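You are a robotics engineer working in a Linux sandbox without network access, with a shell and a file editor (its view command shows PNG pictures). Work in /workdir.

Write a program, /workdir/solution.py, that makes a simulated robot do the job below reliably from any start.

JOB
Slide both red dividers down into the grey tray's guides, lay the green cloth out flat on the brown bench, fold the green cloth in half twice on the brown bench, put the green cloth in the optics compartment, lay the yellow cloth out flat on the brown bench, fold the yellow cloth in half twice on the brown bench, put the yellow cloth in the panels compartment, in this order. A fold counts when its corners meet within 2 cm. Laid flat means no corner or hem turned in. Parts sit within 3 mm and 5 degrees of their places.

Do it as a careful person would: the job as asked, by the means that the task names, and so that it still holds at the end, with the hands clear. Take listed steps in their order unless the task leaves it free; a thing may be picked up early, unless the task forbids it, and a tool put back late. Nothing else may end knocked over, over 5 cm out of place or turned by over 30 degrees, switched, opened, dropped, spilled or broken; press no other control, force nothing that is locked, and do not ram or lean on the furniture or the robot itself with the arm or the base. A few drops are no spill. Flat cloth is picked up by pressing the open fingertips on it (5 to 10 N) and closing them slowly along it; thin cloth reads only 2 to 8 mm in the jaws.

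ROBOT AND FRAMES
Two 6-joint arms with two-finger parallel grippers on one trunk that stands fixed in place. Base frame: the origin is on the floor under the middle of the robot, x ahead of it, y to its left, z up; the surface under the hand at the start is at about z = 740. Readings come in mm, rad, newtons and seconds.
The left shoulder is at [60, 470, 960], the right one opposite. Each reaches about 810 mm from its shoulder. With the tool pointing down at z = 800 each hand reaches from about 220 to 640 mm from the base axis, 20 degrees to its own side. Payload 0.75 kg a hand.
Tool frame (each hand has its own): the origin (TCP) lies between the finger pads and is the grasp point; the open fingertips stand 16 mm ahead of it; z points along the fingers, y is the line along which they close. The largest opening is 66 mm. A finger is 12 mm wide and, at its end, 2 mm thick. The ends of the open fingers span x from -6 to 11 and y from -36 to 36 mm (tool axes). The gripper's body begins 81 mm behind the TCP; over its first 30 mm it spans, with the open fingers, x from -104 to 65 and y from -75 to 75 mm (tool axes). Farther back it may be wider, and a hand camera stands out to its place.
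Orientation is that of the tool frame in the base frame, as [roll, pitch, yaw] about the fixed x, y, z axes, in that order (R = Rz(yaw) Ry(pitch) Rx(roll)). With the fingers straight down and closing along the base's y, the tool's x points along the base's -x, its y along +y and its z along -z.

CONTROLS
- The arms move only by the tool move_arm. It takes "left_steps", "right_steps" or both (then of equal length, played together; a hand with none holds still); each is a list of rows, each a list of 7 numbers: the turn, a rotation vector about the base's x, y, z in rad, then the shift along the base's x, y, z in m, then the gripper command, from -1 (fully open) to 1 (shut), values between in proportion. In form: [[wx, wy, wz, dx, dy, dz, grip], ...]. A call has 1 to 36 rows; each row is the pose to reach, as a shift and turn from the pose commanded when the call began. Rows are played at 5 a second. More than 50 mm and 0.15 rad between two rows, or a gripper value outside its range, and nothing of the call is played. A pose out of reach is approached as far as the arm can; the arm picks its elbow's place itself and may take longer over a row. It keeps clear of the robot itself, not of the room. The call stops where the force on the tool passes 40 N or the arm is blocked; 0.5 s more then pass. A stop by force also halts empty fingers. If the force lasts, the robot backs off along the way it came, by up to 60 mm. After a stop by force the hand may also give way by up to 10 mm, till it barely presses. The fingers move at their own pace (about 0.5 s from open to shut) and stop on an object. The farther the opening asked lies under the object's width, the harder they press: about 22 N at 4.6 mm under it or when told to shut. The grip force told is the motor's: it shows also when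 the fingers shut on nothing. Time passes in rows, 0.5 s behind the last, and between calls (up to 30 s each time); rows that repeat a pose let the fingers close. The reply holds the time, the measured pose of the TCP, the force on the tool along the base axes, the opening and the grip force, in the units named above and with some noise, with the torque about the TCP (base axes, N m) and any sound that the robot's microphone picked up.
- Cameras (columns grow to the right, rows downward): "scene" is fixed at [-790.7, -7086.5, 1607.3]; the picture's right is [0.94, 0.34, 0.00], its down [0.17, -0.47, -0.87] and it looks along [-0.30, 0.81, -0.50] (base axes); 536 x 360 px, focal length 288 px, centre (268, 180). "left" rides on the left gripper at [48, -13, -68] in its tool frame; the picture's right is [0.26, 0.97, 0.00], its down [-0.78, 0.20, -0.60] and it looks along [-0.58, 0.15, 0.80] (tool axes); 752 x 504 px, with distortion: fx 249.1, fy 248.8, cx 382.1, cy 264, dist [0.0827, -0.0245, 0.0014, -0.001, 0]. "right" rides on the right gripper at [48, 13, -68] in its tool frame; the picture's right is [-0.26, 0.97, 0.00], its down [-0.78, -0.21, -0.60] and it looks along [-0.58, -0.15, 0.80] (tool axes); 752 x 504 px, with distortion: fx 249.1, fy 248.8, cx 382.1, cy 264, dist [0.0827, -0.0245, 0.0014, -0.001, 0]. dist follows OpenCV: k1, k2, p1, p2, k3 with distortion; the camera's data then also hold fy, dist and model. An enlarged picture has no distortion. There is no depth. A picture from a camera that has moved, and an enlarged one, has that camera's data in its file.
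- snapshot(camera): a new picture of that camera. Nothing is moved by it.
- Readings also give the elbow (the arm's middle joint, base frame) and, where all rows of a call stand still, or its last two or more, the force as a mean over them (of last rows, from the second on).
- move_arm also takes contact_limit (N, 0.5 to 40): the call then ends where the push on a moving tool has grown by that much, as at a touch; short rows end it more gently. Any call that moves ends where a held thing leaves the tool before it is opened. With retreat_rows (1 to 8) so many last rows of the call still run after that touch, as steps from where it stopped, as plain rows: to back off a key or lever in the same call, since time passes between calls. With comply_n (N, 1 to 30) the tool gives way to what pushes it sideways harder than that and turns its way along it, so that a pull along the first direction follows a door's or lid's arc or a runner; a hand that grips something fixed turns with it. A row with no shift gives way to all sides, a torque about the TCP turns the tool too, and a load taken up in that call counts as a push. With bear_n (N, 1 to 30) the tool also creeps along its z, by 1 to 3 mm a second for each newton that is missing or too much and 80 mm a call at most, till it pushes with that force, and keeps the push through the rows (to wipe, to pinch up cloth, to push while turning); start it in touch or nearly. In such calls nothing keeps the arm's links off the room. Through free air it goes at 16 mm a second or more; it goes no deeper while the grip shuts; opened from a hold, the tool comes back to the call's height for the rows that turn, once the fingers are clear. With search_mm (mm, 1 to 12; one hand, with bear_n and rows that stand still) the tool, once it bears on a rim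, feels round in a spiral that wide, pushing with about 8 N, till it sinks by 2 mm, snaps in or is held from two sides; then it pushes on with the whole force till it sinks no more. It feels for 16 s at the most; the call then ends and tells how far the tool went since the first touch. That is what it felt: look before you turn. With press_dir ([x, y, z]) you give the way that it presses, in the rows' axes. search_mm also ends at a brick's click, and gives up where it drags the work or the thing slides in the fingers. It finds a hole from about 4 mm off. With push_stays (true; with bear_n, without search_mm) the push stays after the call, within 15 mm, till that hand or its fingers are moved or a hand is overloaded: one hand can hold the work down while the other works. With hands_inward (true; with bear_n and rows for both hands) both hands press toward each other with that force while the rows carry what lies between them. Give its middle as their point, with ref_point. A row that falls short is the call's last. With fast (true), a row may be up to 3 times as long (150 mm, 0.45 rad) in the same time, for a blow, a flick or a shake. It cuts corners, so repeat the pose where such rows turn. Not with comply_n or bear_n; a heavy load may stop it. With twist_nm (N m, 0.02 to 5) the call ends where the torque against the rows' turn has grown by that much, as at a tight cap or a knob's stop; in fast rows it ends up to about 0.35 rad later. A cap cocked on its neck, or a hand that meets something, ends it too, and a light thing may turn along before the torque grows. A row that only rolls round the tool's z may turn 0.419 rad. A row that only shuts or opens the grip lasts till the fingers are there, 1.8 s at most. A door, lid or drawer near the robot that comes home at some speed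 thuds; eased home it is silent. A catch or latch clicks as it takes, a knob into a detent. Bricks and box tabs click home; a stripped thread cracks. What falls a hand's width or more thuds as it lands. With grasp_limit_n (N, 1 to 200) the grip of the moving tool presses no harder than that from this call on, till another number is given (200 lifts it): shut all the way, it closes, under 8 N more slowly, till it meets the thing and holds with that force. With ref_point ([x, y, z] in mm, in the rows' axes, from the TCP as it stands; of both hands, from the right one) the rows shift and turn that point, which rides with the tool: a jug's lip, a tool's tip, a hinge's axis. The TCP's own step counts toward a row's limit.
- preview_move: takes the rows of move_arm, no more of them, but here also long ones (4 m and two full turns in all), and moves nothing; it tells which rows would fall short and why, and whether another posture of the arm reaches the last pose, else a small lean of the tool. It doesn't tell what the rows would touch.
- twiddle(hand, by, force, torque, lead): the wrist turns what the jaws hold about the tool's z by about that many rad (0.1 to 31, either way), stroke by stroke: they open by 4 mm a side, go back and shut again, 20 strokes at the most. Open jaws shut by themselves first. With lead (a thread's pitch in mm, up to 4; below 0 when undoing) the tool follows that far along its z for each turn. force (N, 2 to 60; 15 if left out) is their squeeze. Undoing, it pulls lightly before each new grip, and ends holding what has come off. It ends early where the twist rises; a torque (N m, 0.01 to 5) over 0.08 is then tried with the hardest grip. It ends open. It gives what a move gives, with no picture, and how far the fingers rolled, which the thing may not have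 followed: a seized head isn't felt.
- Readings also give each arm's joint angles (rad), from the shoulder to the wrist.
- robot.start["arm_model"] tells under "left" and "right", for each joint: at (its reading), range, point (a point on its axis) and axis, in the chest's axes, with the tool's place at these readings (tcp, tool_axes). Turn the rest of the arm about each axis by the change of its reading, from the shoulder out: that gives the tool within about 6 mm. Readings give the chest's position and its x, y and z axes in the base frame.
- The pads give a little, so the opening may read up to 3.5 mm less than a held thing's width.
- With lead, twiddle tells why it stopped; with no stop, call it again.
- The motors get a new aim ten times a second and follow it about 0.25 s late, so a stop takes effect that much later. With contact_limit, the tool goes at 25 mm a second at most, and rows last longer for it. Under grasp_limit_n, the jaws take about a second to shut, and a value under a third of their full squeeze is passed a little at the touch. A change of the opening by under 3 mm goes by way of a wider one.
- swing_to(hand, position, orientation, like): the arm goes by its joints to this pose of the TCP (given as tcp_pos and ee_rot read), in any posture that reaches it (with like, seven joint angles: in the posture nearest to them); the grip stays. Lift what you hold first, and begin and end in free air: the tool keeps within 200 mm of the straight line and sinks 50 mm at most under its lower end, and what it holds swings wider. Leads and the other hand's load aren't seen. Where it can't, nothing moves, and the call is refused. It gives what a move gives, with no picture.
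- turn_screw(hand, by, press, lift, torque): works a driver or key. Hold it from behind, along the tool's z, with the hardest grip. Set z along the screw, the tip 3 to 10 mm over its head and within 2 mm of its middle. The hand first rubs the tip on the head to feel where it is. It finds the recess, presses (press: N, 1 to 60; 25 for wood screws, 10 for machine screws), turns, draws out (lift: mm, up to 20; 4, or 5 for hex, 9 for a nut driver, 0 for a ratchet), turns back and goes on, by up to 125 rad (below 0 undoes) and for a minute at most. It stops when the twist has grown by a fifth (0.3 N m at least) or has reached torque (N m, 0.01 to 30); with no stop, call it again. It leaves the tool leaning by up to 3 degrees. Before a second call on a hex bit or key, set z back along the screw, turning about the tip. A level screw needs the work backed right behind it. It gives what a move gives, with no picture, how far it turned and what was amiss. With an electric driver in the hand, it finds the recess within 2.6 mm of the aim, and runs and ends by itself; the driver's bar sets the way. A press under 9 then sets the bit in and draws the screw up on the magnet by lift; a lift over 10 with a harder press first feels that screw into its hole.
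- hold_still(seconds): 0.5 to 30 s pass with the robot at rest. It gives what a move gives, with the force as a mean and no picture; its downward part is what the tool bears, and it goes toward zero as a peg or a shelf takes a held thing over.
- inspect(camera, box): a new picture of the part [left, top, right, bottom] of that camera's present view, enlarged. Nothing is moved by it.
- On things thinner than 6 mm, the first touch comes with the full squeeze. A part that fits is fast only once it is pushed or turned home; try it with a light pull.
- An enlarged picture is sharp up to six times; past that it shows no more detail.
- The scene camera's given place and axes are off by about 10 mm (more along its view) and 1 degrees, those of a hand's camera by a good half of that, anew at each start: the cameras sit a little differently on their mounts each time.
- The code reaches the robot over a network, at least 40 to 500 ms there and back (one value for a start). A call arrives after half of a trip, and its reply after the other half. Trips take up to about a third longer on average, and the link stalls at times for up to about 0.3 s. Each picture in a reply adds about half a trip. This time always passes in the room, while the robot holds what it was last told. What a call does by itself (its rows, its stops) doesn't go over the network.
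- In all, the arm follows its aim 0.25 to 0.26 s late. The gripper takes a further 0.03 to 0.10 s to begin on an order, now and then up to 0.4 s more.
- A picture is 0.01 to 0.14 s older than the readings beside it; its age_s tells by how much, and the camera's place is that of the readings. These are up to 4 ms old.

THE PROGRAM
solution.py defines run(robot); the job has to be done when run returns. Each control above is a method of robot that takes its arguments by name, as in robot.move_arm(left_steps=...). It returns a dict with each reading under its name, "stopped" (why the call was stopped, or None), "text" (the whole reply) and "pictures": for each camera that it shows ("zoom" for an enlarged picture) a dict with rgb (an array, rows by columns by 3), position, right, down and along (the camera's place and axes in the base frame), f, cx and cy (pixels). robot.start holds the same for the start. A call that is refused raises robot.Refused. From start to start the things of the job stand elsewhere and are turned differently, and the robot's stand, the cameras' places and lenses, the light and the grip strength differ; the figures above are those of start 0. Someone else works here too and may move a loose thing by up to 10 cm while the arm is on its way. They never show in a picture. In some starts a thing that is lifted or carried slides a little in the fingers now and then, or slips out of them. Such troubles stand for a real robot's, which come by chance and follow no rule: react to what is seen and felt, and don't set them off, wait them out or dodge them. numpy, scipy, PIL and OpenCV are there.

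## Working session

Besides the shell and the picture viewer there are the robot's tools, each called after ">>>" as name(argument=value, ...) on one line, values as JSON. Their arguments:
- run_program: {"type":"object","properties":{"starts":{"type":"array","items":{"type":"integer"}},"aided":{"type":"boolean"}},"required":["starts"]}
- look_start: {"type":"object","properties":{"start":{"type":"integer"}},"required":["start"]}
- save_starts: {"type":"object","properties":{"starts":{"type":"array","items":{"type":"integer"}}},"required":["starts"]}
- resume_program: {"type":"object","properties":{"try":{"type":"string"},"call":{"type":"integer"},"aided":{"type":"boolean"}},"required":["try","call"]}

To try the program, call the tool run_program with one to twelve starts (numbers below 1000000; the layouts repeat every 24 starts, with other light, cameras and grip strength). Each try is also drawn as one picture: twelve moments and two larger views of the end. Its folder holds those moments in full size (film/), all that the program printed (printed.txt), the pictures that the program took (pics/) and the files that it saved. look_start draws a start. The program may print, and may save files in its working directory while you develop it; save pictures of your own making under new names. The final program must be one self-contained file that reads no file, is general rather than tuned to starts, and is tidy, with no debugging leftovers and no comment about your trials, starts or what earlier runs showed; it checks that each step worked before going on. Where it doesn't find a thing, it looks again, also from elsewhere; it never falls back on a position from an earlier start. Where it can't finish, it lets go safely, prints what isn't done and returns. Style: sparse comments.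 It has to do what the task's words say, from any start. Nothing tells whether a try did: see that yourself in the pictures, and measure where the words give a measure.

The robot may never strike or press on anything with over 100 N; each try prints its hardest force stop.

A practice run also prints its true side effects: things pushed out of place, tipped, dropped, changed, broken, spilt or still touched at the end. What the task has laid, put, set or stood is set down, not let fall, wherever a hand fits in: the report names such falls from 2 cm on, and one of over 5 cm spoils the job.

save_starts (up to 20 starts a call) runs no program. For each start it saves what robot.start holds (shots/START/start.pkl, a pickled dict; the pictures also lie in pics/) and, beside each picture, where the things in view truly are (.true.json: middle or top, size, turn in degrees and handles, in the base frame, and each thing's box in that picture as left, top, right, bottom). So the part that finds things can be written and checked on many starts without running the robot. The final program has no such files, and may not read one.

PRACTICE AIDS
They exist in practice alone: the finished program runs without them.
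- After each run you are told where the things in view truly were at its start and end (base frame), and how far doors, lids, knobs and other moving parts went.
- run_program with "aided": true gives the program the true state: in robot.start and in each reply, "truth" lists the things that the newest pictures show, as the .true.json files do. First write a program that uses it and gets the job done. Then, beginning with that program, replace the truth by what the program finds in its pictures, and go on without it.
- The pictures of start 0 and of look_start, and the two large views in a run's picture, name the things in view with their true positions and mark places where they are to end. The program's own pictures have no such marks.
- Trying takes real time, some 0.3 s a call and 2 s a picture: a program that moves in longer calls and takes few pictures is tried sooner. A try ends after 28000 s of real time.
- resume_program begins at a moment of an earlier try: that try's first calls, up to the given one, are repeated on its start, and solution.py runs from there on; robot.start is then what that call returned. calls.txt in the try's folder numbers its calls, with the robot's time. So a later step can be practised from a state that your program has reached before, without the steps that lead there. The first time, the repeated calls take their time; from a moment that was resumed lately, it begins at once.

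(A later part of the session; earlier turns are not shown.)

>>> run_program(starts=[0,1,2,3,5,11,13,23], aided=true)

```text
start 0: the program ran to its end; ended at 141 s after 111 calls; force stops 0; side effects: none; picture: runs/007_start0/film.png
truly, at the start (base frame, mm): divider middle [439.0, 32.0, 762.0], turned -54.0 degrees; divider middle [332.0, -16.0, 762.0], turned 86.0 degrees; green cloth middle [424.0, 390.0, 760.0], its own corners [[414.0, 370.0, 741.0], [377.0, 331.0, 744.0], [416.0, 279.0, 756.0], [491.0, 452.0, 741.0]], 30% lying open; brown bench top [635.0, 50.0, 740.0], turned -90.0 degrees; yellow cloth middle [626.0, 289.0, 758.0], its own corners [[574.0, 374.0, 743.0], [599.0, 297.0, 741.0], [616.0, 204.0, 741.0], [611.0, 346.0, 760.0]], 22% lying open; panels compartment top [639.0, -260.0, 744.0], turned -90.0 degrees; cloth tray middle [527.0, -260.0, 757.0], turned -90.0 degrees
truly, at the end (base frame, mm): green cloth middle [424.0, 390.0, 760.0], its own corners [[414.0, 370.0, 741.0], [377.0, 331.0, 744.0], [416.0, 279.0, 756.0], [491.0, 452.0, 741.0]], 30% lying open; optics compartment top [415.0, -260.0, 744.0], turned -90.0 degrees; yellow cloth middle [626.0, 289.0, 758.0], its own corners [[574.0, 374.0, 743.0], [599.0, 297.0, 741.0], [616.0, 204.0, 741.0], [611.0, 346.0, 760.0]], 22% lying open; panels compartment top [639.0, -260.0, 744.0], turned -90.0 degrees; cloth tray middle [527.0, -260.0, 757.0], turned -90.0 degrees

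start 1: the program ran to its end; ended at 158 s after 111 calls; force stops 0; side effects: none; picture: runs/007_start1/film.png
truly, at the start (base frame, mm): divider middle [394.0, -157.0, 762.0], turned 166.0 degrees; divider middle [550.0, -75.0, 762.0], turned -170.0 degrees; green cloth middle [341.0, 162.0, 758.0], its own corners [[331.0, 151.0, 740.0], [301.0, 97.0, 749.0], [329.0, 117.0, 776.0], [384.0, 235.0, 741.0]], 27% lying open; brown bench top [585.0, -100.0, 740.0], turned -90.0 degrees; optics compartment top [365.0, -410.0, 744.0], turned -90.0 degrees; yellow cloth middle [532.0, 215.0, 762.0], its own corners [[502.0, 321.0, 741.0], [490.0, 219.0, 741.0], [473.0, 172.0, 741.0], [595.0, 140.0, 743.0]], 23% lying open; panels compartment top [589.0, -410.0, 744.0], turned -90.0 degrees
truly, at the end (base frame, mm): brown bench top [585.0, -100.0, 740.0], turned -90.0 degrees; optics compartment top [365.0, -410.0, 744.0], turned -90.0 degrees; panels compartment top [589.0, -410.0, 744.0], turned -90.0 degrees; cloth tray middle [477.0, -410.0, 757.0], turned -90.0 degrees

start 2: the program ran to its end; ended at 153 s after 111 calls; force stops 0; side effects: none; picture: runs/007_start2/film.png
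truly, at the start (base frame, mm): divider middle [332.0, 27.0, 762.0], turned -128.0 degrees; divider middle [565.0, 40.0, 762.0], turned 172.0 degrees; green cloth middle [329.0, 439.0, 757.0], its own corners [[324.0, 431.0, 740.0], [302.0, 369.0, 769.0], [338.0, 326.0, 742.0], [394.0, 522.0, 742.0]], 29% lying open; brown bench top [585.0, 100.0, 740.0], turned -90.0 degrees; optics compartment top [365.0, -210.0, 744.0], turned -90.0 degrees; yellow cloth middle [524.0, 314.0, 759.0], its own corners [[449.0, 371.0, 745.0], [516.0, 328.0, 740.0], [550.0, 214.0, 741.0], [478.0, 325.0, 759.0]], 24% lying open; panels compartment top [589.0, -210.0, 744.0], turned -90.0 degrees
truly, at the end (base frame, mm): divider middle [332.0, 27.0, 762.0], turned -128.0 degrees; divider middle [565.0, 40.0, 762.0], turned 172.0 degrees; green cloth middle [329.0, 439.0, 757.0], its own corners [[324.0, 431.0, 740.0], [302.0, 369.0, 769.0], [338.0, 326.0, 742.0], [394.0, 522.0, 742.0]], 29% lying open; brown bench top [585.0, 100.0, 740.0], turned -90.0 degrees; optics compartment top [365.0, -210.0, 744.0], turned -90.0 degrees; yellow cloth middle [524.0, 314.0, 759.0], its own corners [[449.0, 371.0, 745.0], [516.0, 328.0, 740.0], [550.0, 214.0, 741.0], [478.0, 325.0, 759.0]], 24% lying open; panels compartment top [589.0, -210.0, 744.0], turned -90.0 degrees; cloth tray middle [477.0, -210.0, 757.0], turned -90.0 degrees

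start 3: the program ran to its end; ended at 146 s after 111 calls; force stops 0; side effects: none; picture: runs/007_start3/film.png
truly, at the start (base frame, mm): divider middle [328.0, -45.0, 762.0], turned 97.0 degrees; divider middle [509.0, -60.0, 762.0], turned -122.0 degrees; green cloth middle [331.0, 352.0, 758.0], its own corners [[328.0, 333.0, 740.0], [302.0, 270.0, 762.0], [346.0, 247.0, 746.0], [390.0, 421.0, 741.0]], 29% lying open; brown bench top [585.0, 0.0, 740.0], turned -90.0 degrees; optics compartment top [365.0, -310.0, 744.0], turned -90.0 degrees; yellow cloth middle [601.0, 262.0, 758.0], its own corners [[512.0, 333.0, 741.0], [565.0, 268.0, 741.0], [595.0, 176.0, 741.0], [687.0, 203.0, 745.0]], 23% lying open; panels compartment top [589.0, -310.0, 744.0], turned -90.0 degrees; cloth tray middle [477.0, -310.0, 757.0], turned -90.0 degrees
truly, at the end (base frame, mm): green cloth middle [331.0, 352.0, 758.0], its own corners [[328.0, 333.0, 740.0], [302.0, 270.0, 762.0], [346.0, 247.0, 746.0], [390.0, 421.0, 741.0]], 29% lying open; brown bench top [585.0, 0.0, 740.0], turned -90.0 degrees; optics compartment top [365.0, -310.0, 744.0], turned -90.0 degrees; panels compartment top [589.0, -310.0, 744.0], turned -90.0 degrees; cloth tray middle [477.0, -310.0, 757.0], turned -90.0 degrees

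start 5: the program ran to its end; ended at 180 s after 111 calls; force stops 0; side effects: none; picture: runs/007_start5/film.png
truly, at the start (base frame, mm): divider middle [350.0, -11.0, 762.0], turned 100.0 degrees; divider middle [544.0, 9.0, 762.0], turned -57.0 degrees; green cloth middle [362.0, 260.0, 754.0], its own corners [[398.0, 247.0, 741.0], [339.0, 186.0, 745.0], [367.0, 155.0, 776.0], [389.0, 316.0, 741.0]], 25% lying open; brown bench top [635.0, -50.0, 740.0], turned -90.0 degrees; optics compartment top [415.0, -360.0, 744.0], turned -90.0 degrees; yellow cloth middle [605.0, 224.0, 762.0], its own corners [[532.0, 294.0, 741.0], [577.0, 220.0, 741.0], [592.0, 141.0, 741.0], [662.0, 143.0, 745.0]], 21% lying open; cloth tray middle [527.0, -360.0, 757.0], turned -90.0 degrees
truly, at the end (base frame, mm): green cloth middle [362.0, 260.0, 754.0], its own corners [[398.0, 247.0, 741.0], [339.0, 186.0, 745.0], [367.0, 155.0, 776.0], [389.0, 316.0, 741.0]], 25% lying open; brown bench top [635.0, -50.0, 740.0], turned -90.0 degrees; optics compartment top [415.0, -360.0, 744.0], turned -90.0 degrees; panels compartment top [639.0, -360.0, 744.0], turned -90.0 degrees; cloth tray middle [527.0, -360.0, 757.0], turned -90.0 degrees

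start 11: the program crashed; ended at 2 s after 3 calls; force stops 0; side effects: none; picture: runs/007_start11/film.png
truly, at the start (base frame, mm): divider middle [369.0, -267.0, 762.0], turned -118.0 degrees; divider middle [606.0, -326.0, 762.0], turned 129.0 degrees; green cloth middle [351.0, 70.0, 761.0], its own corners [[354.0, 56.0, 740.0], [320.0, -6.0, 748.0], [335.0, 46.0, 783.0], [411.0, 144.0, 741.0]], 28% lying open; brown bench top [585.0, -200.0, 740.0], turned -90.0 degrees; optics compartment top [365.0, -510.0, 744.0], turned -90.0 degrees; yellow cloth middle [540.0, 29.0, 761.0], its own corners [[493.0, 124.0, 741.0], [527.0, 43.0, 741.0], [550.0, -64.0, 741.0], [548.0, -40.0, 782.0]], 19% lying open; panels compartment top [589.0, -510.0, 744.0], turned -90.0 degrees; cloth tray middle [477.0, -510.0, 757.0], turned -90.0 degrees
truly, at the end (base frame, mm): divider middle [369.0, -267.0, 762.0], turned -118.0 degrees; divider middle [606.0, -326.0, 762.0], turned 129.0 degrees; green cloth middle [351.0, 70.0, 761.0], its own corners [[354.0, 56.0, 740.0], [320.0, -6.0, 748.0], [335.0, 46.0, 783.0], [411.0, 144.0, 741.0]], 28% lying open; brown bench top [585.0, -200.0, 740.0], turned -90.0 degrees; optics compartment top [365.0, -510.0, 744.0], turned -90.0 degrees; yellow cloth middle [540.0, 29.0, 761.0], its own corners [[493.0, 124.0, 741.0], [527.0, 43.0, 741.0], [550.0, -64.0, 741.0], [548.0, -40.0, 782.0]], 19% lying open
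Traceback (most recent call last):
  File "solution.py", line 5, in run
    with open('out.txt','w') as f, contextlib.redirect_stdout(f): main(robot)
                                                                  ~~~~^^^^^^^
  File "solution.py", line 11, in main
    t=b.thing('cloth tray'); c=A(t['centre'])
                                 ~^^^^^^^^^^
TypeError: 'NoneType' object is not subscriptable

start 13: the program ran to its end; ended at 159 s after 111 calls; force stops 0; side effects: none; picture: runs/007_start13/film.png
truly, at the start (base frame, mm): divider middle [390.0, -28.0, 762.0], turned -103.0 degrees; divider middle [582.0, 58.0, 762.0], turned 81.0 degrees; green cloth middle [356.0, 279.0, 758.0], its own corners [[377.0, 273.0, 740.0], [302.0, 215.0, 759.0], [350.0, 174.0, 748.0], [419.0, 347.0, 741.0]], 28% lying open; brown bench top [585.0, 0.0, 740.0], turned -90.0 degrees; optics compartment top [365.0, -310.0, 744.0], turned -90.0 degrees; yellow cloth middle [592.0, 218.0, 761.0], its own corners [[523.0, 301.0, 741.0], [553.0, 221.0, 741.0], [555.0, 143.0, 742.0], [694.0, 165.0, 744.0]], 26% lying open; panels compartment top [589.0, -310.0, 744.0], turned -90.0 degrees; cloth tray middle [477.0, -310.0, 757.0], turned -90.0 degrees
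truly, at the end (base frame, mm): green cloth middle [356.0, 279.0, 758.0], its own corners [[377.0, 273.0, 740.0], [302.0, 215.0, 759.0], [350.0, 174.0, 748.0], [419.0, 347.0, 741.0]], 28% lying open; brown bench top [585.0, 0.0, 740.0], turned -90.0 degrees; optics compartment top [365.0, -310.0, 744.0], turned -90.0 degrees; panels compartment top [589.0, -310.0, 744.0], turned -90.0 degrees; cloth tray middle [477.0, -310.0, 757.0], turned -90.0 degrees

start 23: the program ran to its end; ended at 142 s after 111 calls; force stops 0; side effects: none; picture: runs/007_start23/film.png
truly, at the start (base frame, mm): divider middle [314.0, -75.0, 762.0], turned -117.0 degrees; divider middle [531.0, -10.0, 762.0], turned 110.0 degrees; green cloth middle [318.0, 238.0, 754.0], its own corners [[338.0, 228.0, 741.0], [257.0, 179.0, 756.0], [302.0, 130.0, 765.0], [405.0, 303.0, 741.0]], 32% lying open; brown bench top [585.0, 0.0, 740.0], turned -90.0 degrees; optics compartment top [365.0, -310.0, 744.0], turned -90.0 degrees; yellow cloth middle [557.0, 282.0, 755.0], its own corners [[534.0, 388.0, 741.0], [507.0, 327.0, 741.0], [512.0, 196.0, 741.0], [612.0, 183.0, 744.0]], 27% lying open; panels compartment top [589.0, -310.0, 744.0], turned -90.0 degrees; cloth tray middle [477.0, -310.0, 757.0], turned -90.0 degrees
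truly, at the end (base frame, mm): green cloth middle [318.0, 238.0, 754.0], its own corners [[338.0, 228.0, 741.0], [257.0, 179.0, 756.0], [302.0, 130.0, 765.0], [405.0, 303.0, 741.0]], 32% lying open; optics compartment top [365.0, -310.0, 744.0], turned -90.0 degrees; yellow cloth middle [557.0, 282.0, 755.0], its own corners [[534.0, 388.0, 741.0], [507.0, 327.0, 741.0], [512.0, 196.0, 741.0], [612.0, 183.0, 744.0]], 27% lying open; panels compartment top [589.0, -310.0, 744.0], turned -90.0 degrees; cloth tray middle [477.0, -310.0, 757.0], turned -90.0 degrees
```

```bash
cd /workdir; df -h . | tail -1; du -sh runs; grep -h -v "stop=None" runs/007*/out.txt | head
```

```text
/dev/vda        252G  2.3G   79G   3% /
797M	runs
```

```bash
cd /workdir; for d in runs/007*; do echo $d $(tail -1 $d/out.txt | cut -c1-30) $(stat -c %y $d/solution.py | cut -c12-19) $(stat -c %y $d/out.txt | cut -c12-19); done; python3 -c "
import pickle,cv2,numpy as np
L=pickle.load(open('runs/007_start13/log.pkl','rb'))
P=[e for e in L if e[0]=='pic']
print(len(P))
ims=[cv2.resize(P[i][2]['rgb'][:,:,::-1],(470,315),interpolation=cv2.INTER_AREA) for i in [0,2,4,6,10,12,14,16,11,13,15,17]]
cv2.imwrite('/tmp/a.png',np.vstack([np.hstack(ims[i:i+4]) for i in (0,4,8)]))
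"
```

```text
runs/007_start0 go t=141.2 real=188 right p=[ 17:27:59 17:31:10
runs/007_start1 go t=157.8 real=210 right p=[ 17:27:29 17:31:02
runs/007_start11 go t=2.2 real=2 right p=[ 300. 17:29:45 17:29:52
runs/007_start13 go t=158.0 real=196 right p=[ 17:27:48 17:31:08
runs/007_start2 go t=152.1 real=189 right p=[ 17:27:56 17:31:08
runs/007_start23 go t=141.6 real=197 right p=[ 17:27:38 17:30:58
runs/007_start3 go t=145.9 real=136 right p=[ 17:29:51 17:32:09
runs/007_start5 go t=178.5 real=209 right p=[ 17:27:52 17:31:25
58
```

View /tmp/a.png

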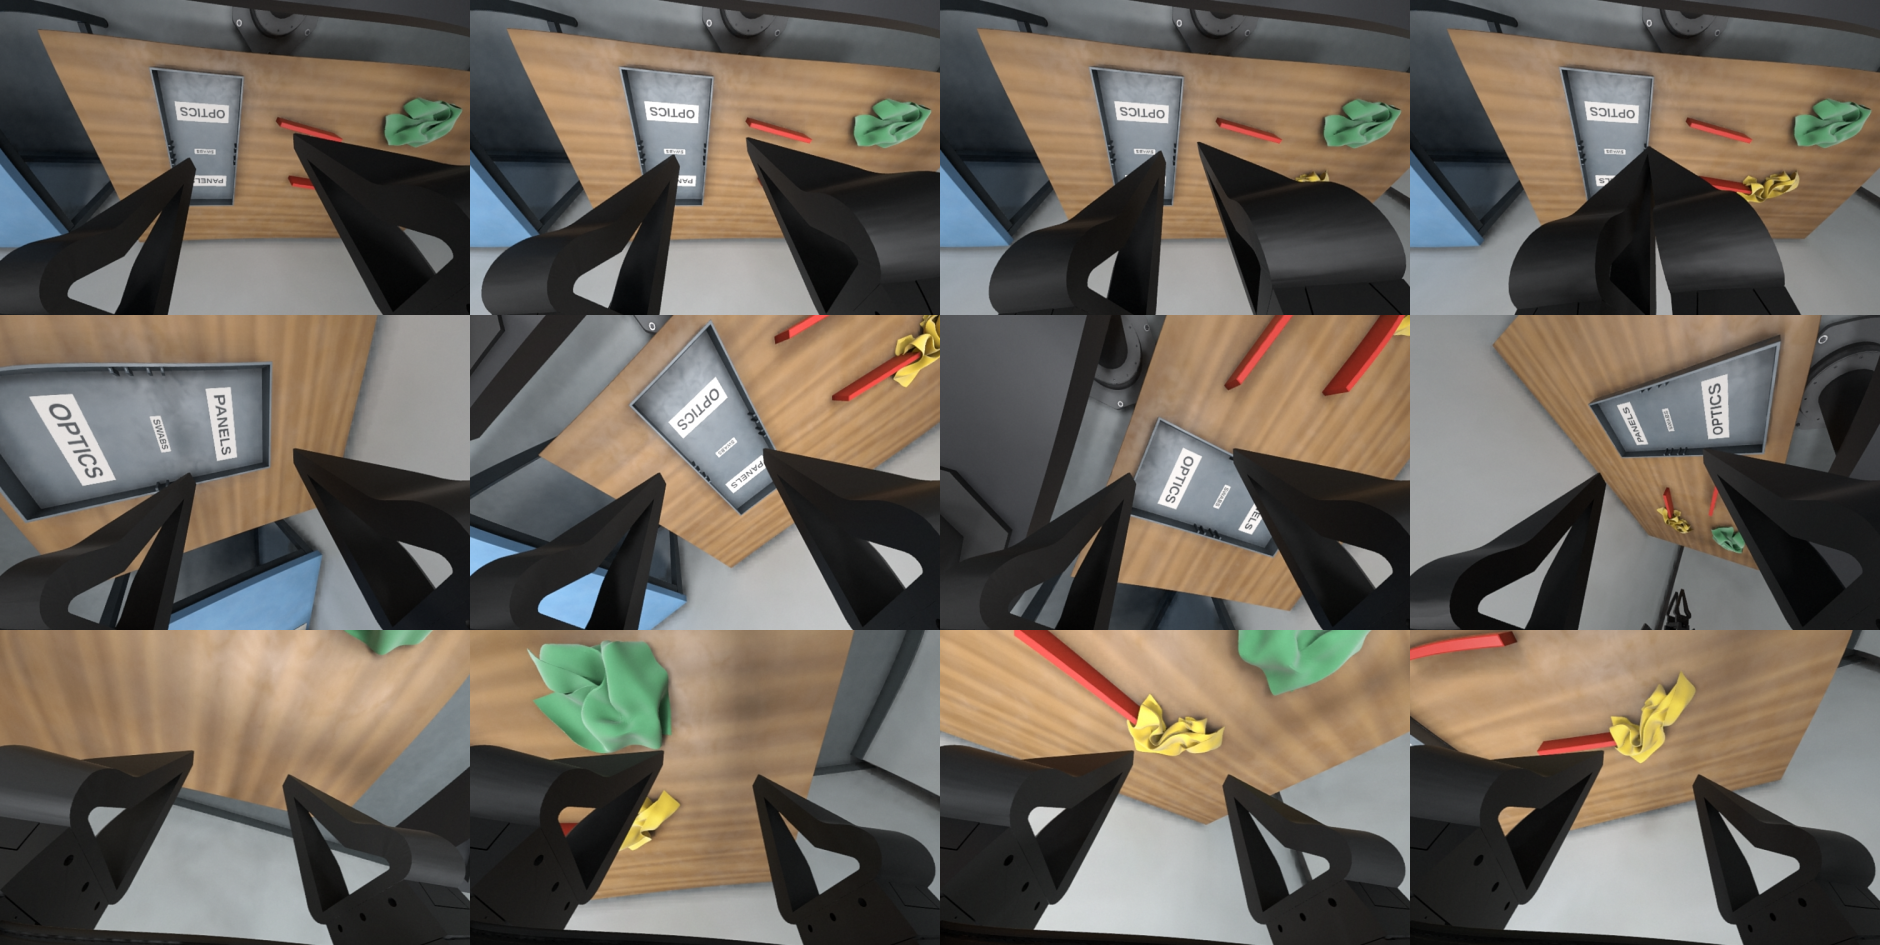

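```bash
cd /workdir; python3 -c "
import pickle,cv2,numpy as np
L=pickle.load(open('runs/007_start13/log.pkl','rb'))
P=[e for e in L if e[0]=='pic']
ims=[]
for i in [11,10]:
    im=P[i][2]['rgb'][:,:,::-1]
    im=(255*(im/255.)**0.55).astype(np.uint8)
    im=cv2.resize(im[150:],None,fx=2.4,fy=2.4,interpolation=cv2.INTER_CUBIC)
    for x in range(0,752,50): cv2.putText(im,str(x),(int(x*2.4),12),0,0.45,(255,0,0),1); cv2.line(im,(int(x*2.4),0),(int(x*2.4),20),(255,0,0))
    for y in range(150,504,50): cv2.putText(im,str(y),(0,int((y-150)*2.4)),0,0.45,(255,0,0),1)
    ims.append(im)
cv2.imwrite('/tmp/a.png',np.vstack(ims))
"
```

```text
(no output)
```

View /tmp/a.png

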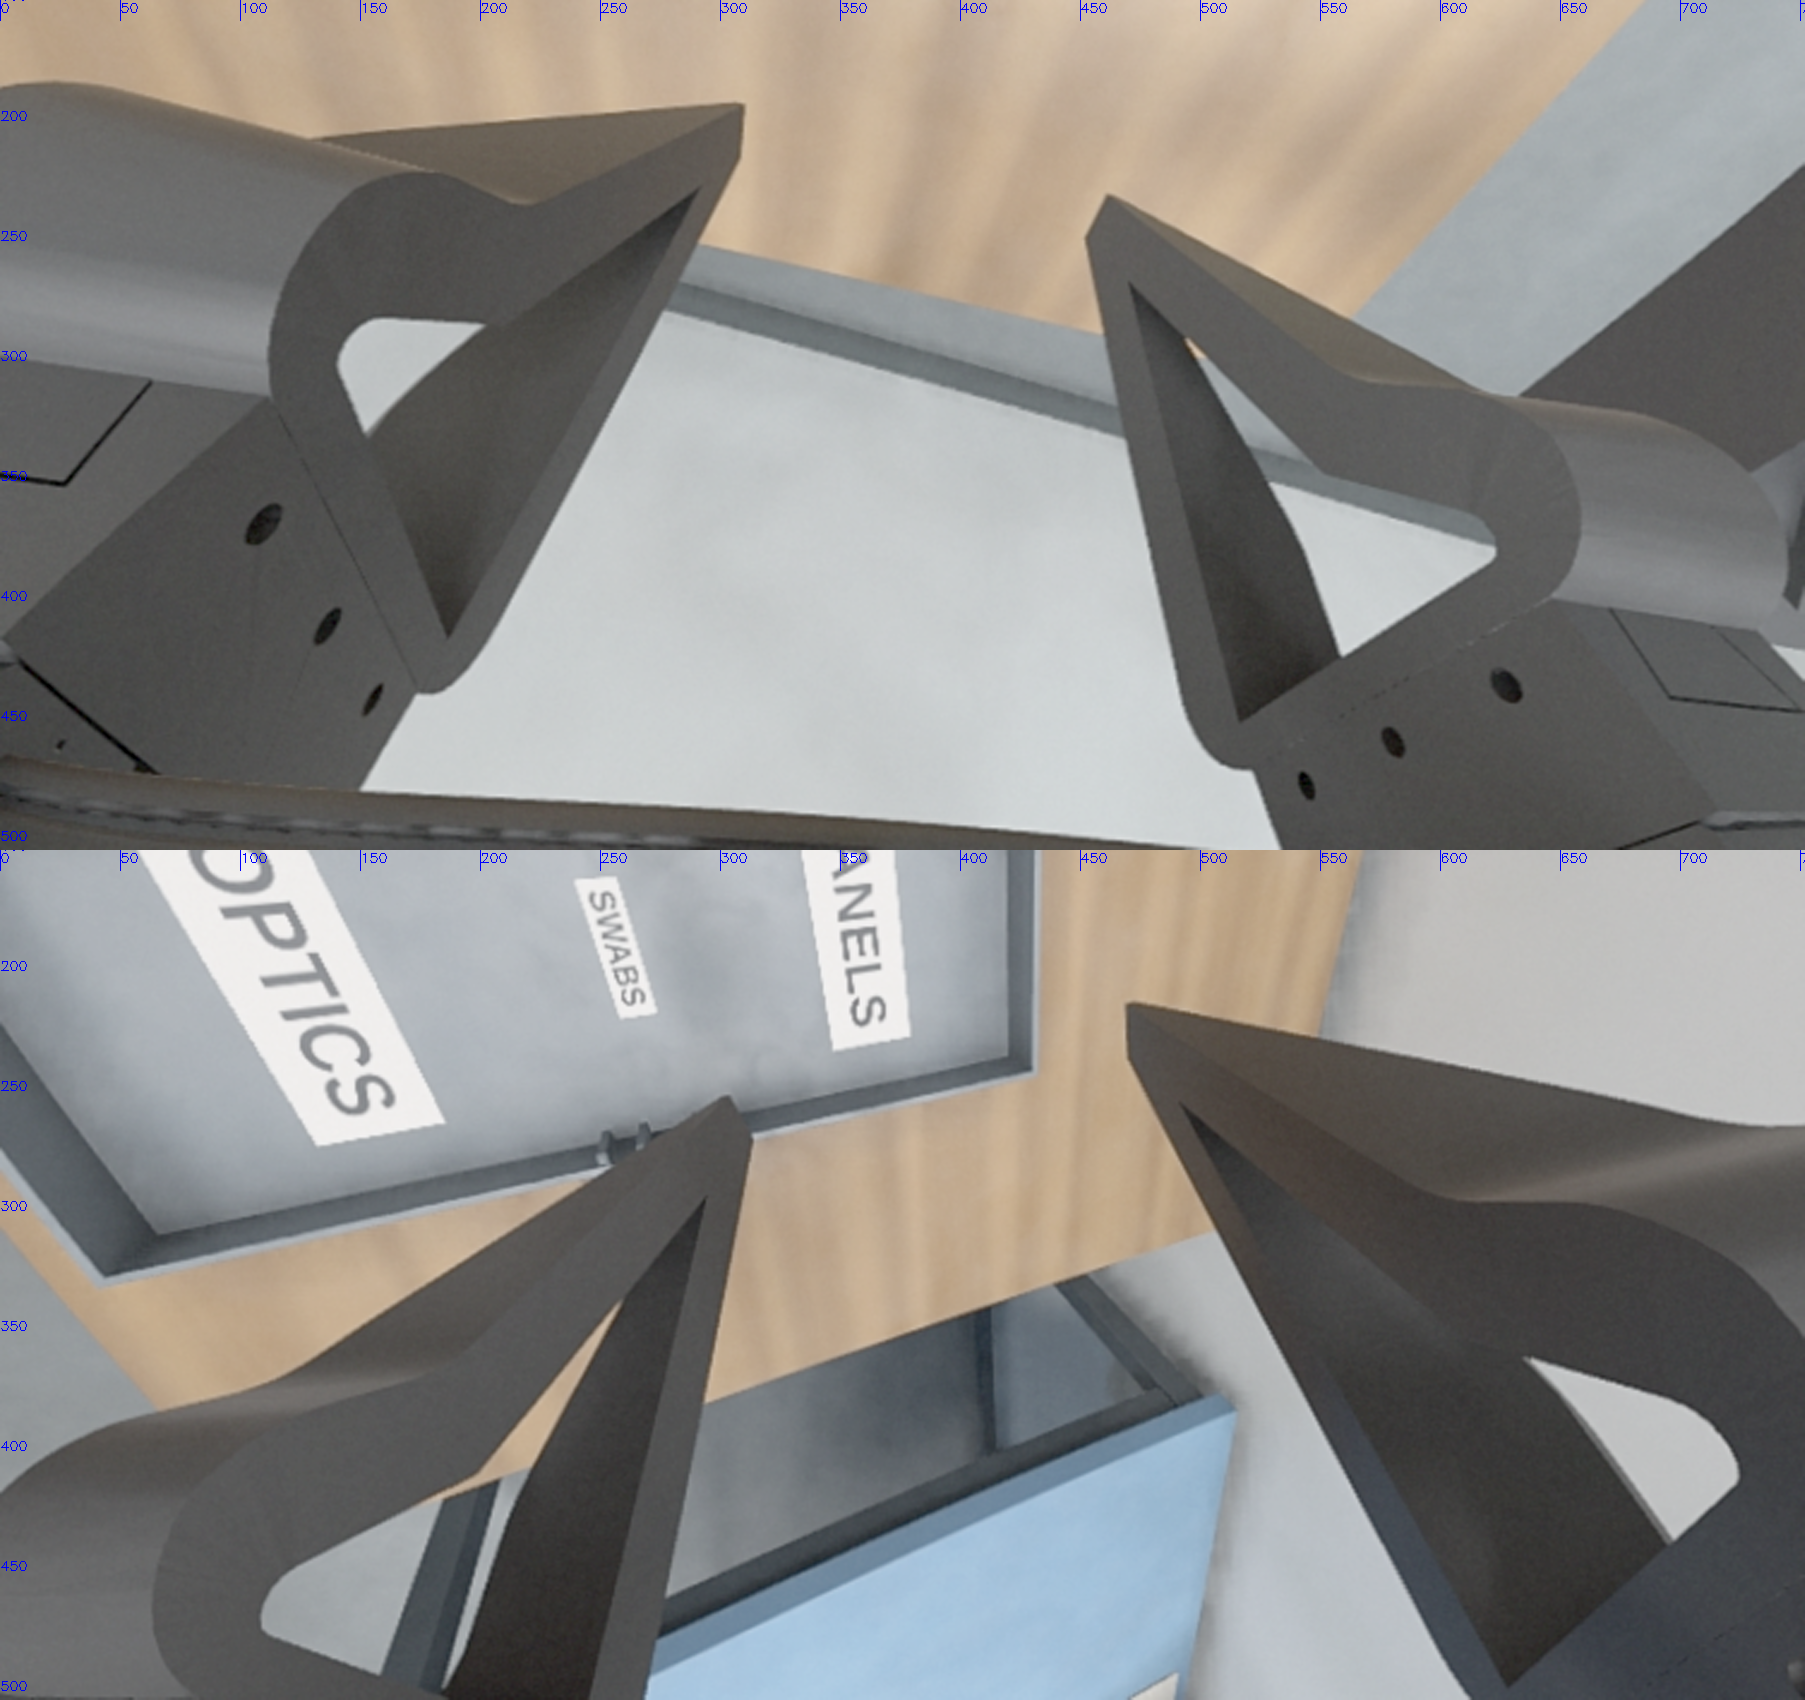

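```bash
cd /workdir; python3 -c "
import pickle,cv2,numpy as np,glob
# colour statistics: log chroma histograms for several starts
tiles=[]
for s in range(24):
    d=pickle.load(open(f'shots/{s}/start.pkl','rb'))
    H=np.zeros((200,250))
    for h in ('left',):
        im=cv2.GaussianBlur(d['pictures'][h]['rgb'].astype(np.float32),(0,0),1.2)+4
        ok=im.max(2)>50
        u=np.log(im[...,0]/im[...,1])[ok]; v=np.log(im[...,1]/im[...,2])[ok]
        H+=np.histogram2d(v,u,[200,250],[[-0.6,1.8],[-1.2,1.8]])[0]
    t=cv2.applyColorMap(np.clip(np.log1p(H)*40,0,255).astype(np.uint8)[::-1].copy(),cv2.COLORMAP_INFERNO)
    cv2.line(t,(100,0),(100,199),(90,90,90)); cv2.line(t,(0,150),(249,150),(90,90,90)); cv2.putText(t,str(s),(5,15),0,0.5,(255,255,255))
    tiles.append(t)
cv2.imwrite('/tmp/a.png',np.vstack([np.hstack(tiles[i:i+6]) for i in range(0,24,6)]))
"
```

```text
(no output)
```

View /tmp/a.png

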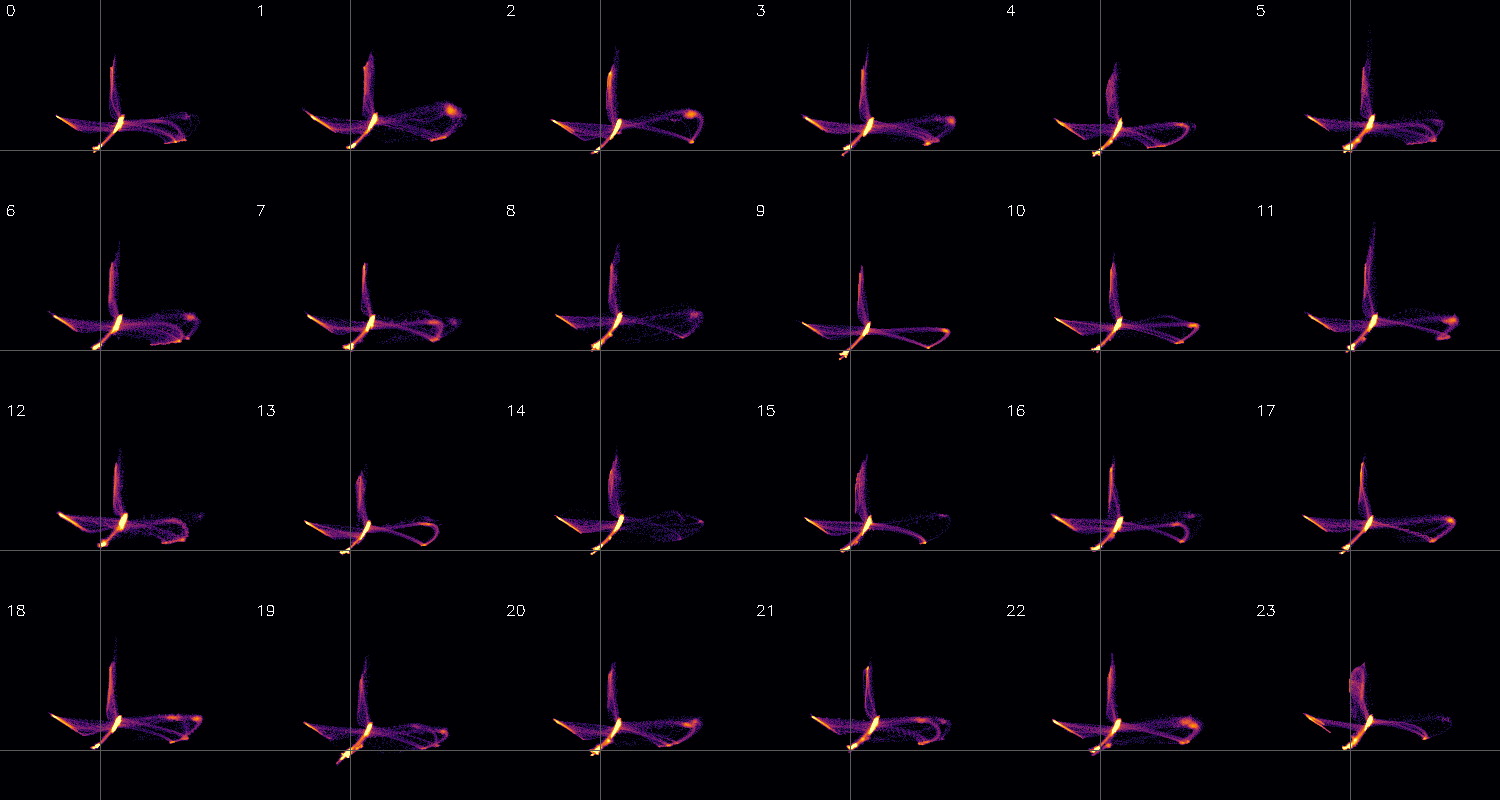

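```bash
cd /workdir; cat > dev/vis0.py <<'EOF'
import numpy as np, cv2, pickle
from scipy.spatial.transform import Rotation as Ro
from scipy.optimize import least_squares
from scipy.ndimage import map_coordinates
np.set_printoptions(precision=2,suppress=True,linewidth=200)
A=np.array
def rv(w): return cv2.Rodrigues(A(w,float))[0]
def logR(R): return Ro.from_matrix(R).as_rotvec()
def unit(v): return v/np.linalg.norm(v,axis=-1,keepdims=True)
def ortho(R):
    u,_,v=np.linalg.svd(R); return u@v
class Pic:
    def __init__(s,pic):
        s.rgb=pic['rgb']; s.K=A([[pic['f'],0,pic['cx']],[0,pic.get('fy',pic['f']),pic['cy']],[0,0,1.]]); s.D=A(pic.get('dist',np.zeros(5)),float)
        s.p=A(pic['position'],float); s.R=ortho(np.stack([pic['right'],pic['down'],pic['along']],1))
        im=cv2.GaussianBlur(s.rgb.astype(np.float32),(0,0),0.9)+4; s.im=im
        s.u=np.log(im[...,0]/im[...,1]); s.v=np.log(im[...,1]/im[...,2]); s.val=im.max(2)
    def rays(s,uv):
        x=cv2.undistortPointsIter(A(uv,np.float64).reshape(-1,1,2),s.K,s.D,None,None,(3,30,1e-6)).reshape(-1,2)
        return unit(np.c_[x,np.ones(len(x))])
    def pix(s,c):
        z=np.maximum(c[:,2],1e-3); x=c[:,0]/z; y=c[:,1]/z; r=np.minimum(x*x+y*y,3.6); k1,k2,p1,p2,k3=s.D
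        k=1+r*(k1+r*(k2+r*k3))
        return np.c_[s.K[0,0]*(x*k+2*p1*x*y+p2*(r+2*x*x))+s.K[0,2],s.K[1,1]*(y*k+p1*(r+2*y*y)+2*p2*x*y)+s.K[1,2]]
    def proj(s,P): return s.pix((A(P,float).reshape(-1,3)-s.p)@s.R)
def outline(mask,feat,step=3,minlen=40,reach=3):
    pts=[];nrm=[]
    for c in cv2.findContours(mask.astype(np.uint8),cv2.RETR_LIST,cv2.CHAIN_APPROX_NONE)[0]:
        c=c[:,0].astype(float)
        if len(c)<minlen: continue
        t=np.roll(c,-4,0)-np.roll(c,4,0); l=np.linalg.norm(t,axis=1); ok=l>6.5
        n=np.c_[-t[:,1],t[:,0]]/np.maximum(l,1e-6)[:,None]
        pts.append(c[ok][::step]); nrm.append(n[ok][::step])
    if not pts: return np.zeros((0,2)),np.zeros((0,2))
    p=np.vstack(pts); n=np.vstack(nrm); H,W=mask.shape
    ok=(p[:,0]>5)&(p[:,0]<W-6)&(p[:,1]>5)&(p[:,1]<H-6); p=p[ok]; n=n[ok]
    s=np.arange(-reach-1,reach+1.1,0.5)
    q=p[:,None]+n[:,None]*s[None,:,None]
    f=map_coordinates(feat,[q[...,1],q[...,0]],order=1,mode='nearest')
    g=np.maximum(f[:,:-1]-f[:,1:],0); g=np.maximum(g-0.4*g.max(1,keepdims=True),0)+1e-9
    return p+n*((g@(s[:-1]+0.25))/g.sum(1))[:,None],n
def at(img,p):
    return img[np.clip(p[:,1].round().astype(int),0,img.shape[0]-1),np.clip(p[:,0].round().astype(int),0,img.shape[1]-1)]
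def wood_mask(P):
    m=(P.u>0.07)&(P.u<0.45)&(P.v>0.09)&(P.v-1.6*P.u<0.25)&(P.val>50)
    return cv2.morphologyEx(m.astype(np.uint8),cv2.MORPH_OPEN,np.ones((3,3)))>0
def wood_edges(P,blocked):
    p,n=outline(wood_mask(P),P.im[...,0]-P.im[...,2])
    o=p+4*n
    ok=(at(P.u,o)<0.1)&(at(P.v,o)<0.17)&~at(blocked,o)&~at(blocked,p)
    return p[ok],n[ok]
EOF
cat > dev/t1.py <<'EOF'
from vis0 import *
import sys
def load(s):
    L=pickle.load(open(f'/workdir/runs/007_start{s}/log.pkl','rb'))
    E=[e for e in L if e[0]=='pic']; T={}
    for e in E:
        for t in e[4]: T[t['name']]=t
    return L[0][1],E,T
def rect(c,hx,hy,z): return A([[c[0]-hx,c[1]-hy,z],[c[0]+hx,c[1]-hy,z],[c[0]+hx,c[1]+hy,z],[c[0]-hx,c[1]+hy,z]],float)
def segs(T,cam):
    b=rect(T['brown bench']['top'],340,590,740); c=T['cloth tray']['centre']; t=rect(c,201,94,774); t0=rect(c,201,94,740)
    S=[(b[i],b[(i+1)%4]) for i in range(4)]
    for i in range(4):
        a,e=t[i],t[(i+1)%4]; out=np.cross(e-a,[0,0,1.])
        if (cam-a)@out>0: a,e=t0[i],t0[(i+1)%4]
        S.append((e,a))
    return A(S)
def assoc(S,p,R,r,rn,tol):
    a=(S[:,0]-p)@R; b=(S[:,1]-p)@R; N=unit(np.cross(a,b))
    d=r@N.T; ina=r@np.cross(N,a).T>0; inb=r@np.cross(b,N).T>0
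    ok=ina&inb&(rn@N.T>0.85)
    D=np.where(ok,abs(d),9); k=D.argmin(1); return k,D.min(1)<tol
def fit(P,T,r,rn):
    p0,R0=P.p.copy(),P.R.copy(); x=np.zeros(6)
    for tol,sc in ((0.2,0.03),(0.1,0.015),(0.05,0.008),(0.02,0.003),(0.008,0.002)):
        p,R=p0+x[:3],rv(x[3:])@R0; S=segs(T,p); k,ok=assoc(S,p,R,r,rn,tol)
        def f(x):
            p,R=p0+x[:3],rv(x[3:])@R0; N=unit(np.cross(S[:,0]-p,S[:,1]-p))@R
            return np.r_[(r[ok]*N[k[ok]]).sum(1),x[:3]/20*sc,x[3:]/0.1*sc]
        o=least_squares(f,x,loss='cauchy',f_scale=sc,x_scale=[1,1,1,.003,.003,.003]); x=o.x
    cov=np.linalg.inv(o.jac.T@o.jac)*0.002**2
    return p0+x[:3],rv(x[3:])@R0,np.sqrt(np.diag(cov)),k,ok,np.sqrt(np.mean(o.fun[:-6]**2))*250 if ok.any() else 9
if __name__=='__main__':
    out={}; ims=[]
    for s in (0,1,2,3,5,13,23):
        st,E,T=load(s)
        for hi,h in enumerate(('right','left')):
            Es=E[10+hi::2]; Ps=[Pic(e[2]) for e in Es]
            fm=np.percentile([P.val for P in Ps],80,axis=0)<85; fm[:170]=0
            fm=cv2.dilate(fm.astype(np.uint8),np.ones((9,9)))>0
            res=[]
            for e,P in zip(Es,Ps):
                p,n=wood_edges(P,fm); r=P.rays(p); tt=unit(P.rays(p+np.c_[-n[:,1],n[:,0]])-r); rn=unit(np.cross(r,tt)); rn*=np.sign(((P.rays(p+n)-r)*rn).sum(1))[:,None]
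                pp,R,sd,k,ok,rms=fit(P,T,r,rn)
                res.append(dict(p=pp,R=R,sd=sd,p0=P.p,R0=P.R,rd=e[3],r=r[ok],S=segs(T,pp)[k[ok]],rms=rms))
                if s==13 and len(res)<7:
                    im=P.rgb[:,:,::-1].copy(); im[fm]//=2
                    for q,o in zip(p,ok): cv2.circle(im,tuple(q.round().astype(int)),1,(0,255,0) if o else (0,0,255),-1)
                    ims.append(cv2.resize(im,(470,315),interpolation=cv2.INTER_AREA))
                if s in(0,13) and h=='right' and len(res) in (1,2,3,4,5,6,9,17,24): print(s,h,pp-P.p,np.degrees(logR(R@P.R.T)),sd[:3],ok.sum(),round(rms,2))
            out[s,h]=res; out[s,'model']=st['arm_model']
    pickle.dump(out,open('/workdir/dev/poses.pkl','wb'))
    cv2.imwrite('/tmp/a.png',np.vstack([np.hstack(ims[i:i+4]) for i in (0,4,8)]))
EOF
cd dev; time python3 t1.py
```

```text
0 right [-1.32 -6.48  5.92] [ 1.27 -2.11 -3.99] [0.43 0.3  0.2 ] 397 0.7
0 right [13.59 -7.44 -3.09] [-0.16 -1.47 -4.53] [0.5  0.46 0.24] 312 0.41
0 right [12.95 -6.41  4.62] [ 0.51 -1.59 -3.8 ] [0.31 0.32 0.32] 300 0.2
0 right [ 7.09  0.52 -0.84] [ 0.5  -1.02 -2.74] [0.44 0.22 0.5 ] 347 0.52
0 right [ 4.05 -5.53 -2.66] [-1.42 -3.13 -4.05] [0.53 0.23 0.23] 302 0.28
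0 right [12.58 -1.17 -1.58] [ 0.36 -2.65 -3.08] [0.3  0.19 0.17] 330 0.32
0 right [6.14 0.4  0.45] [ 0.01 -1.39 -3.88] [0.31 0.51 0.36] 423 0.83
0 right [ 5.81  6.48 -5.29] [-0.91 -1.98 -4.05] [0.24 0.49 0.45] 361 0.18
0 right [ 5.67  6.88 -5.58] [-1.01 -1.97 -4.05] [0.23 0.49 0.43] 365 0.16
13 right [ 5.   -1.1   5.44] [3.06 1.33 0.81] [0.31 0.52 0.26] 453 0.63
13 right [ 1.05  4.77 -1.75] [ 3.63 -0.36  1.24] [0.29 0.34 0.23] 300 0.2
13 right [ 6.46 -6.61 13.79] [4.95 0.58 0.08] [0.33 0.36 0.35] 301 0.21
13 right [11.25 -5.22 -6.58] [2.91 0.48 1.64] [0.44 0.4  0.43] 342 0.72
13 right [4.58 2.4  2.78] [ 3.31 -0.19  1.3 ] [0.23 0.22 0.09] 463 0.17
13 right [-0.26 -4.94  4.94] [5.48 0.33 1.04] [0.57 0.2  0.18] 343 0.57
13 right [ 5.31 -1.08  5.21] [3.06 1.37 0.85] [0.28 0.47 0.27] 451 0.64
13 right [ 5.05 -1.23  5.45] [3.03 1.35 0.81] [0.3  0.51 0.27] 451 0.64
13 right [ 5.21 -1.15  5.15] [3.04 1.38 0.83] [0.28 0.47 0.27] 451 0.64
real	0m15.293s
user	0m14.774s
sys	0m0.620s
```

View /tmp/a.png

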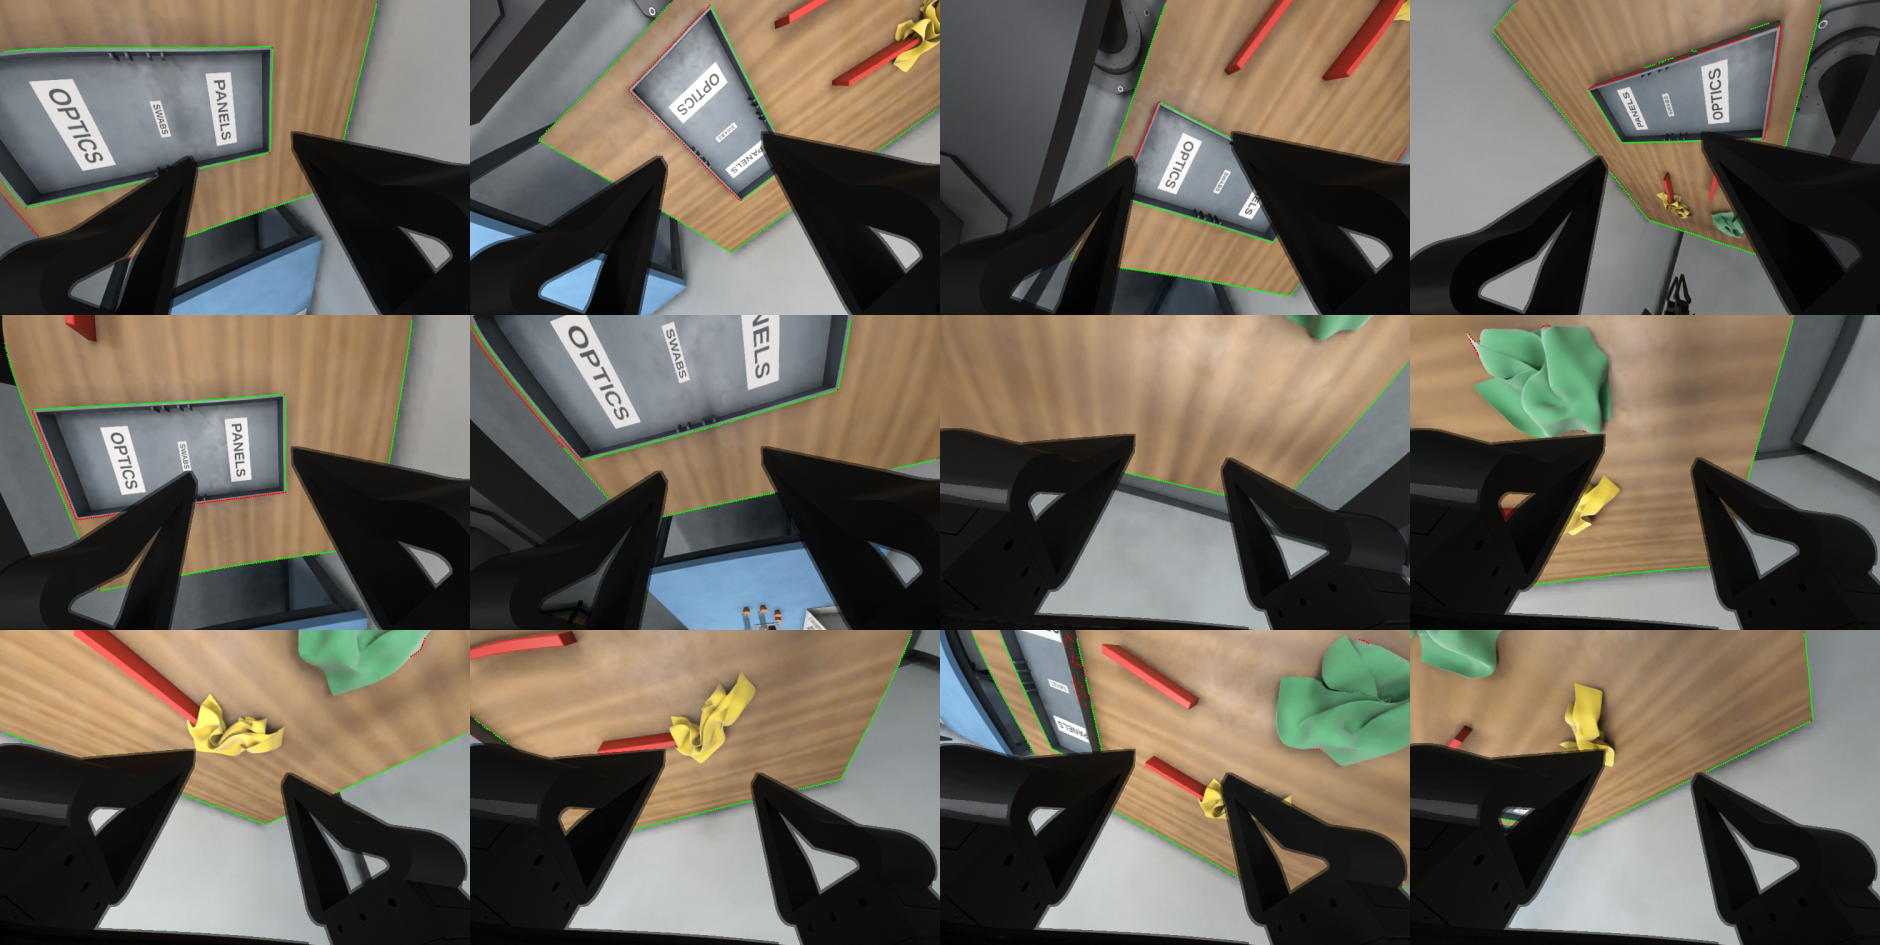

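```bash
cd /workdir/dev; cat > t2.py <<'EOF'
from t1 import *
import t1
G=A([201,201,94,94,774.,340,340,590,590])
def segsG(T,cam,G):
    bc=T['brown bench']['top']; c=T['cloth tray']['centre']
    def rect(c,a,b,d,e,z): return A([[c[0]-a,c[1]-d,z],[c[0]+b,c[1]-d,z],[c[0]+b,c[1]+e,z],[c[0]-a,c[1]+e,z]],float)
    b=rect(bc,*G[5:9],740); t=rect(c,*G[:5]); t0=rect(c,*G[:4],740)
    S=[(b[i],b[(i+1)%4]) for i in range(4)]
    for i in range(4):
        a,e=t[i],t[(i+1)%4]; out=A([e[1]-a[1],a[0]-e[0],0])
        if (cam-a)@out>0: a,e=t0[i],t0[(i+1)%4]
        S.append((e,a))
    return A(S)
D=pickle.load(open('poses.pkl','rb'))
for s in (0,13,3):
    st,E,T=load(s); Es=E[10::2]; Ps=[Pic(e[2]) for e in Es]
    fm=np.percentile([P.val for P in Ps],80,axis=0)<85; fm[:170]=0
    fm=cv2.dilate(fm.astype(np.uint8),np.ones((9,9)))>0
    obs=[]
    for P,res in zip(Ps,D[s,'right']):
        p,n=wood_edges(P,fm); r=P.rays(p); tt=unit(P.rays(p+np.c_[-n[:,1],n[:,0]])-r); rn=unit(np.cross(r,tt)); rn*=np.sign(((P.rays(p+n)-r)*rn).sum(1))[:,None]
        k,ok=assoc(segsG(T,res['p'],G),res['p'],res['R'],r,rn,0.04)
        obs.append((res['p'],res['R'],r[ok][::2],k[ok][::2]))
    n=len(obs)
    def f(x):
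        g=G.copy(); g[:5]+=x[:5]; out=[]
        for i,(p0,R0,r,k) in enumerate(obs):
            y=x[5+6*i:11+6*i]; p,R=p0+y[:3],rv(y[3:]/300)@R0; S=segsG(T,p,g); N=unit(np.cross(S[:,0]-p,S[:,1]-p))@R
            out.append((r*N[k]).sum(1)*250)
        return np.concatenate(out)
    from scipy.sparse import lil_matrix
    J=lil_matrix((sum(len(o[2]) for o in obs),5+6*n)); J[:,:5]=1; a=0
    for i,o in enumerate(obs): J[a:a+len(o[2]),5+6*i:11+6*i]=1; a+=len(o[2])
    o=least_squares(f,np.zeros(5+6*n),loss='soft_l1',f_scale=0.5,jac_sparsity=J,max_nfev=60)
    print(s,G[:5]+o.x[:5],np.median(abs(o.fun)),np.percentile(abs(o.fun),90))
EOF
time python3 t2.py
```

```text
0 [191.98 198.81  89.42  93.44 773.5 ] 0.08422042683549347 0.2810803414965285
13 [191.84 198.96  89.12  93.72 773.61] 0.07790574491052527 0.27052461411986306
3 [191.95 199.16  89.    94.22 773.37] 0.08218846477317521 0.2900946508167124
real	0m4.138s
user	0m3.907s
sys	0m0.415s
```

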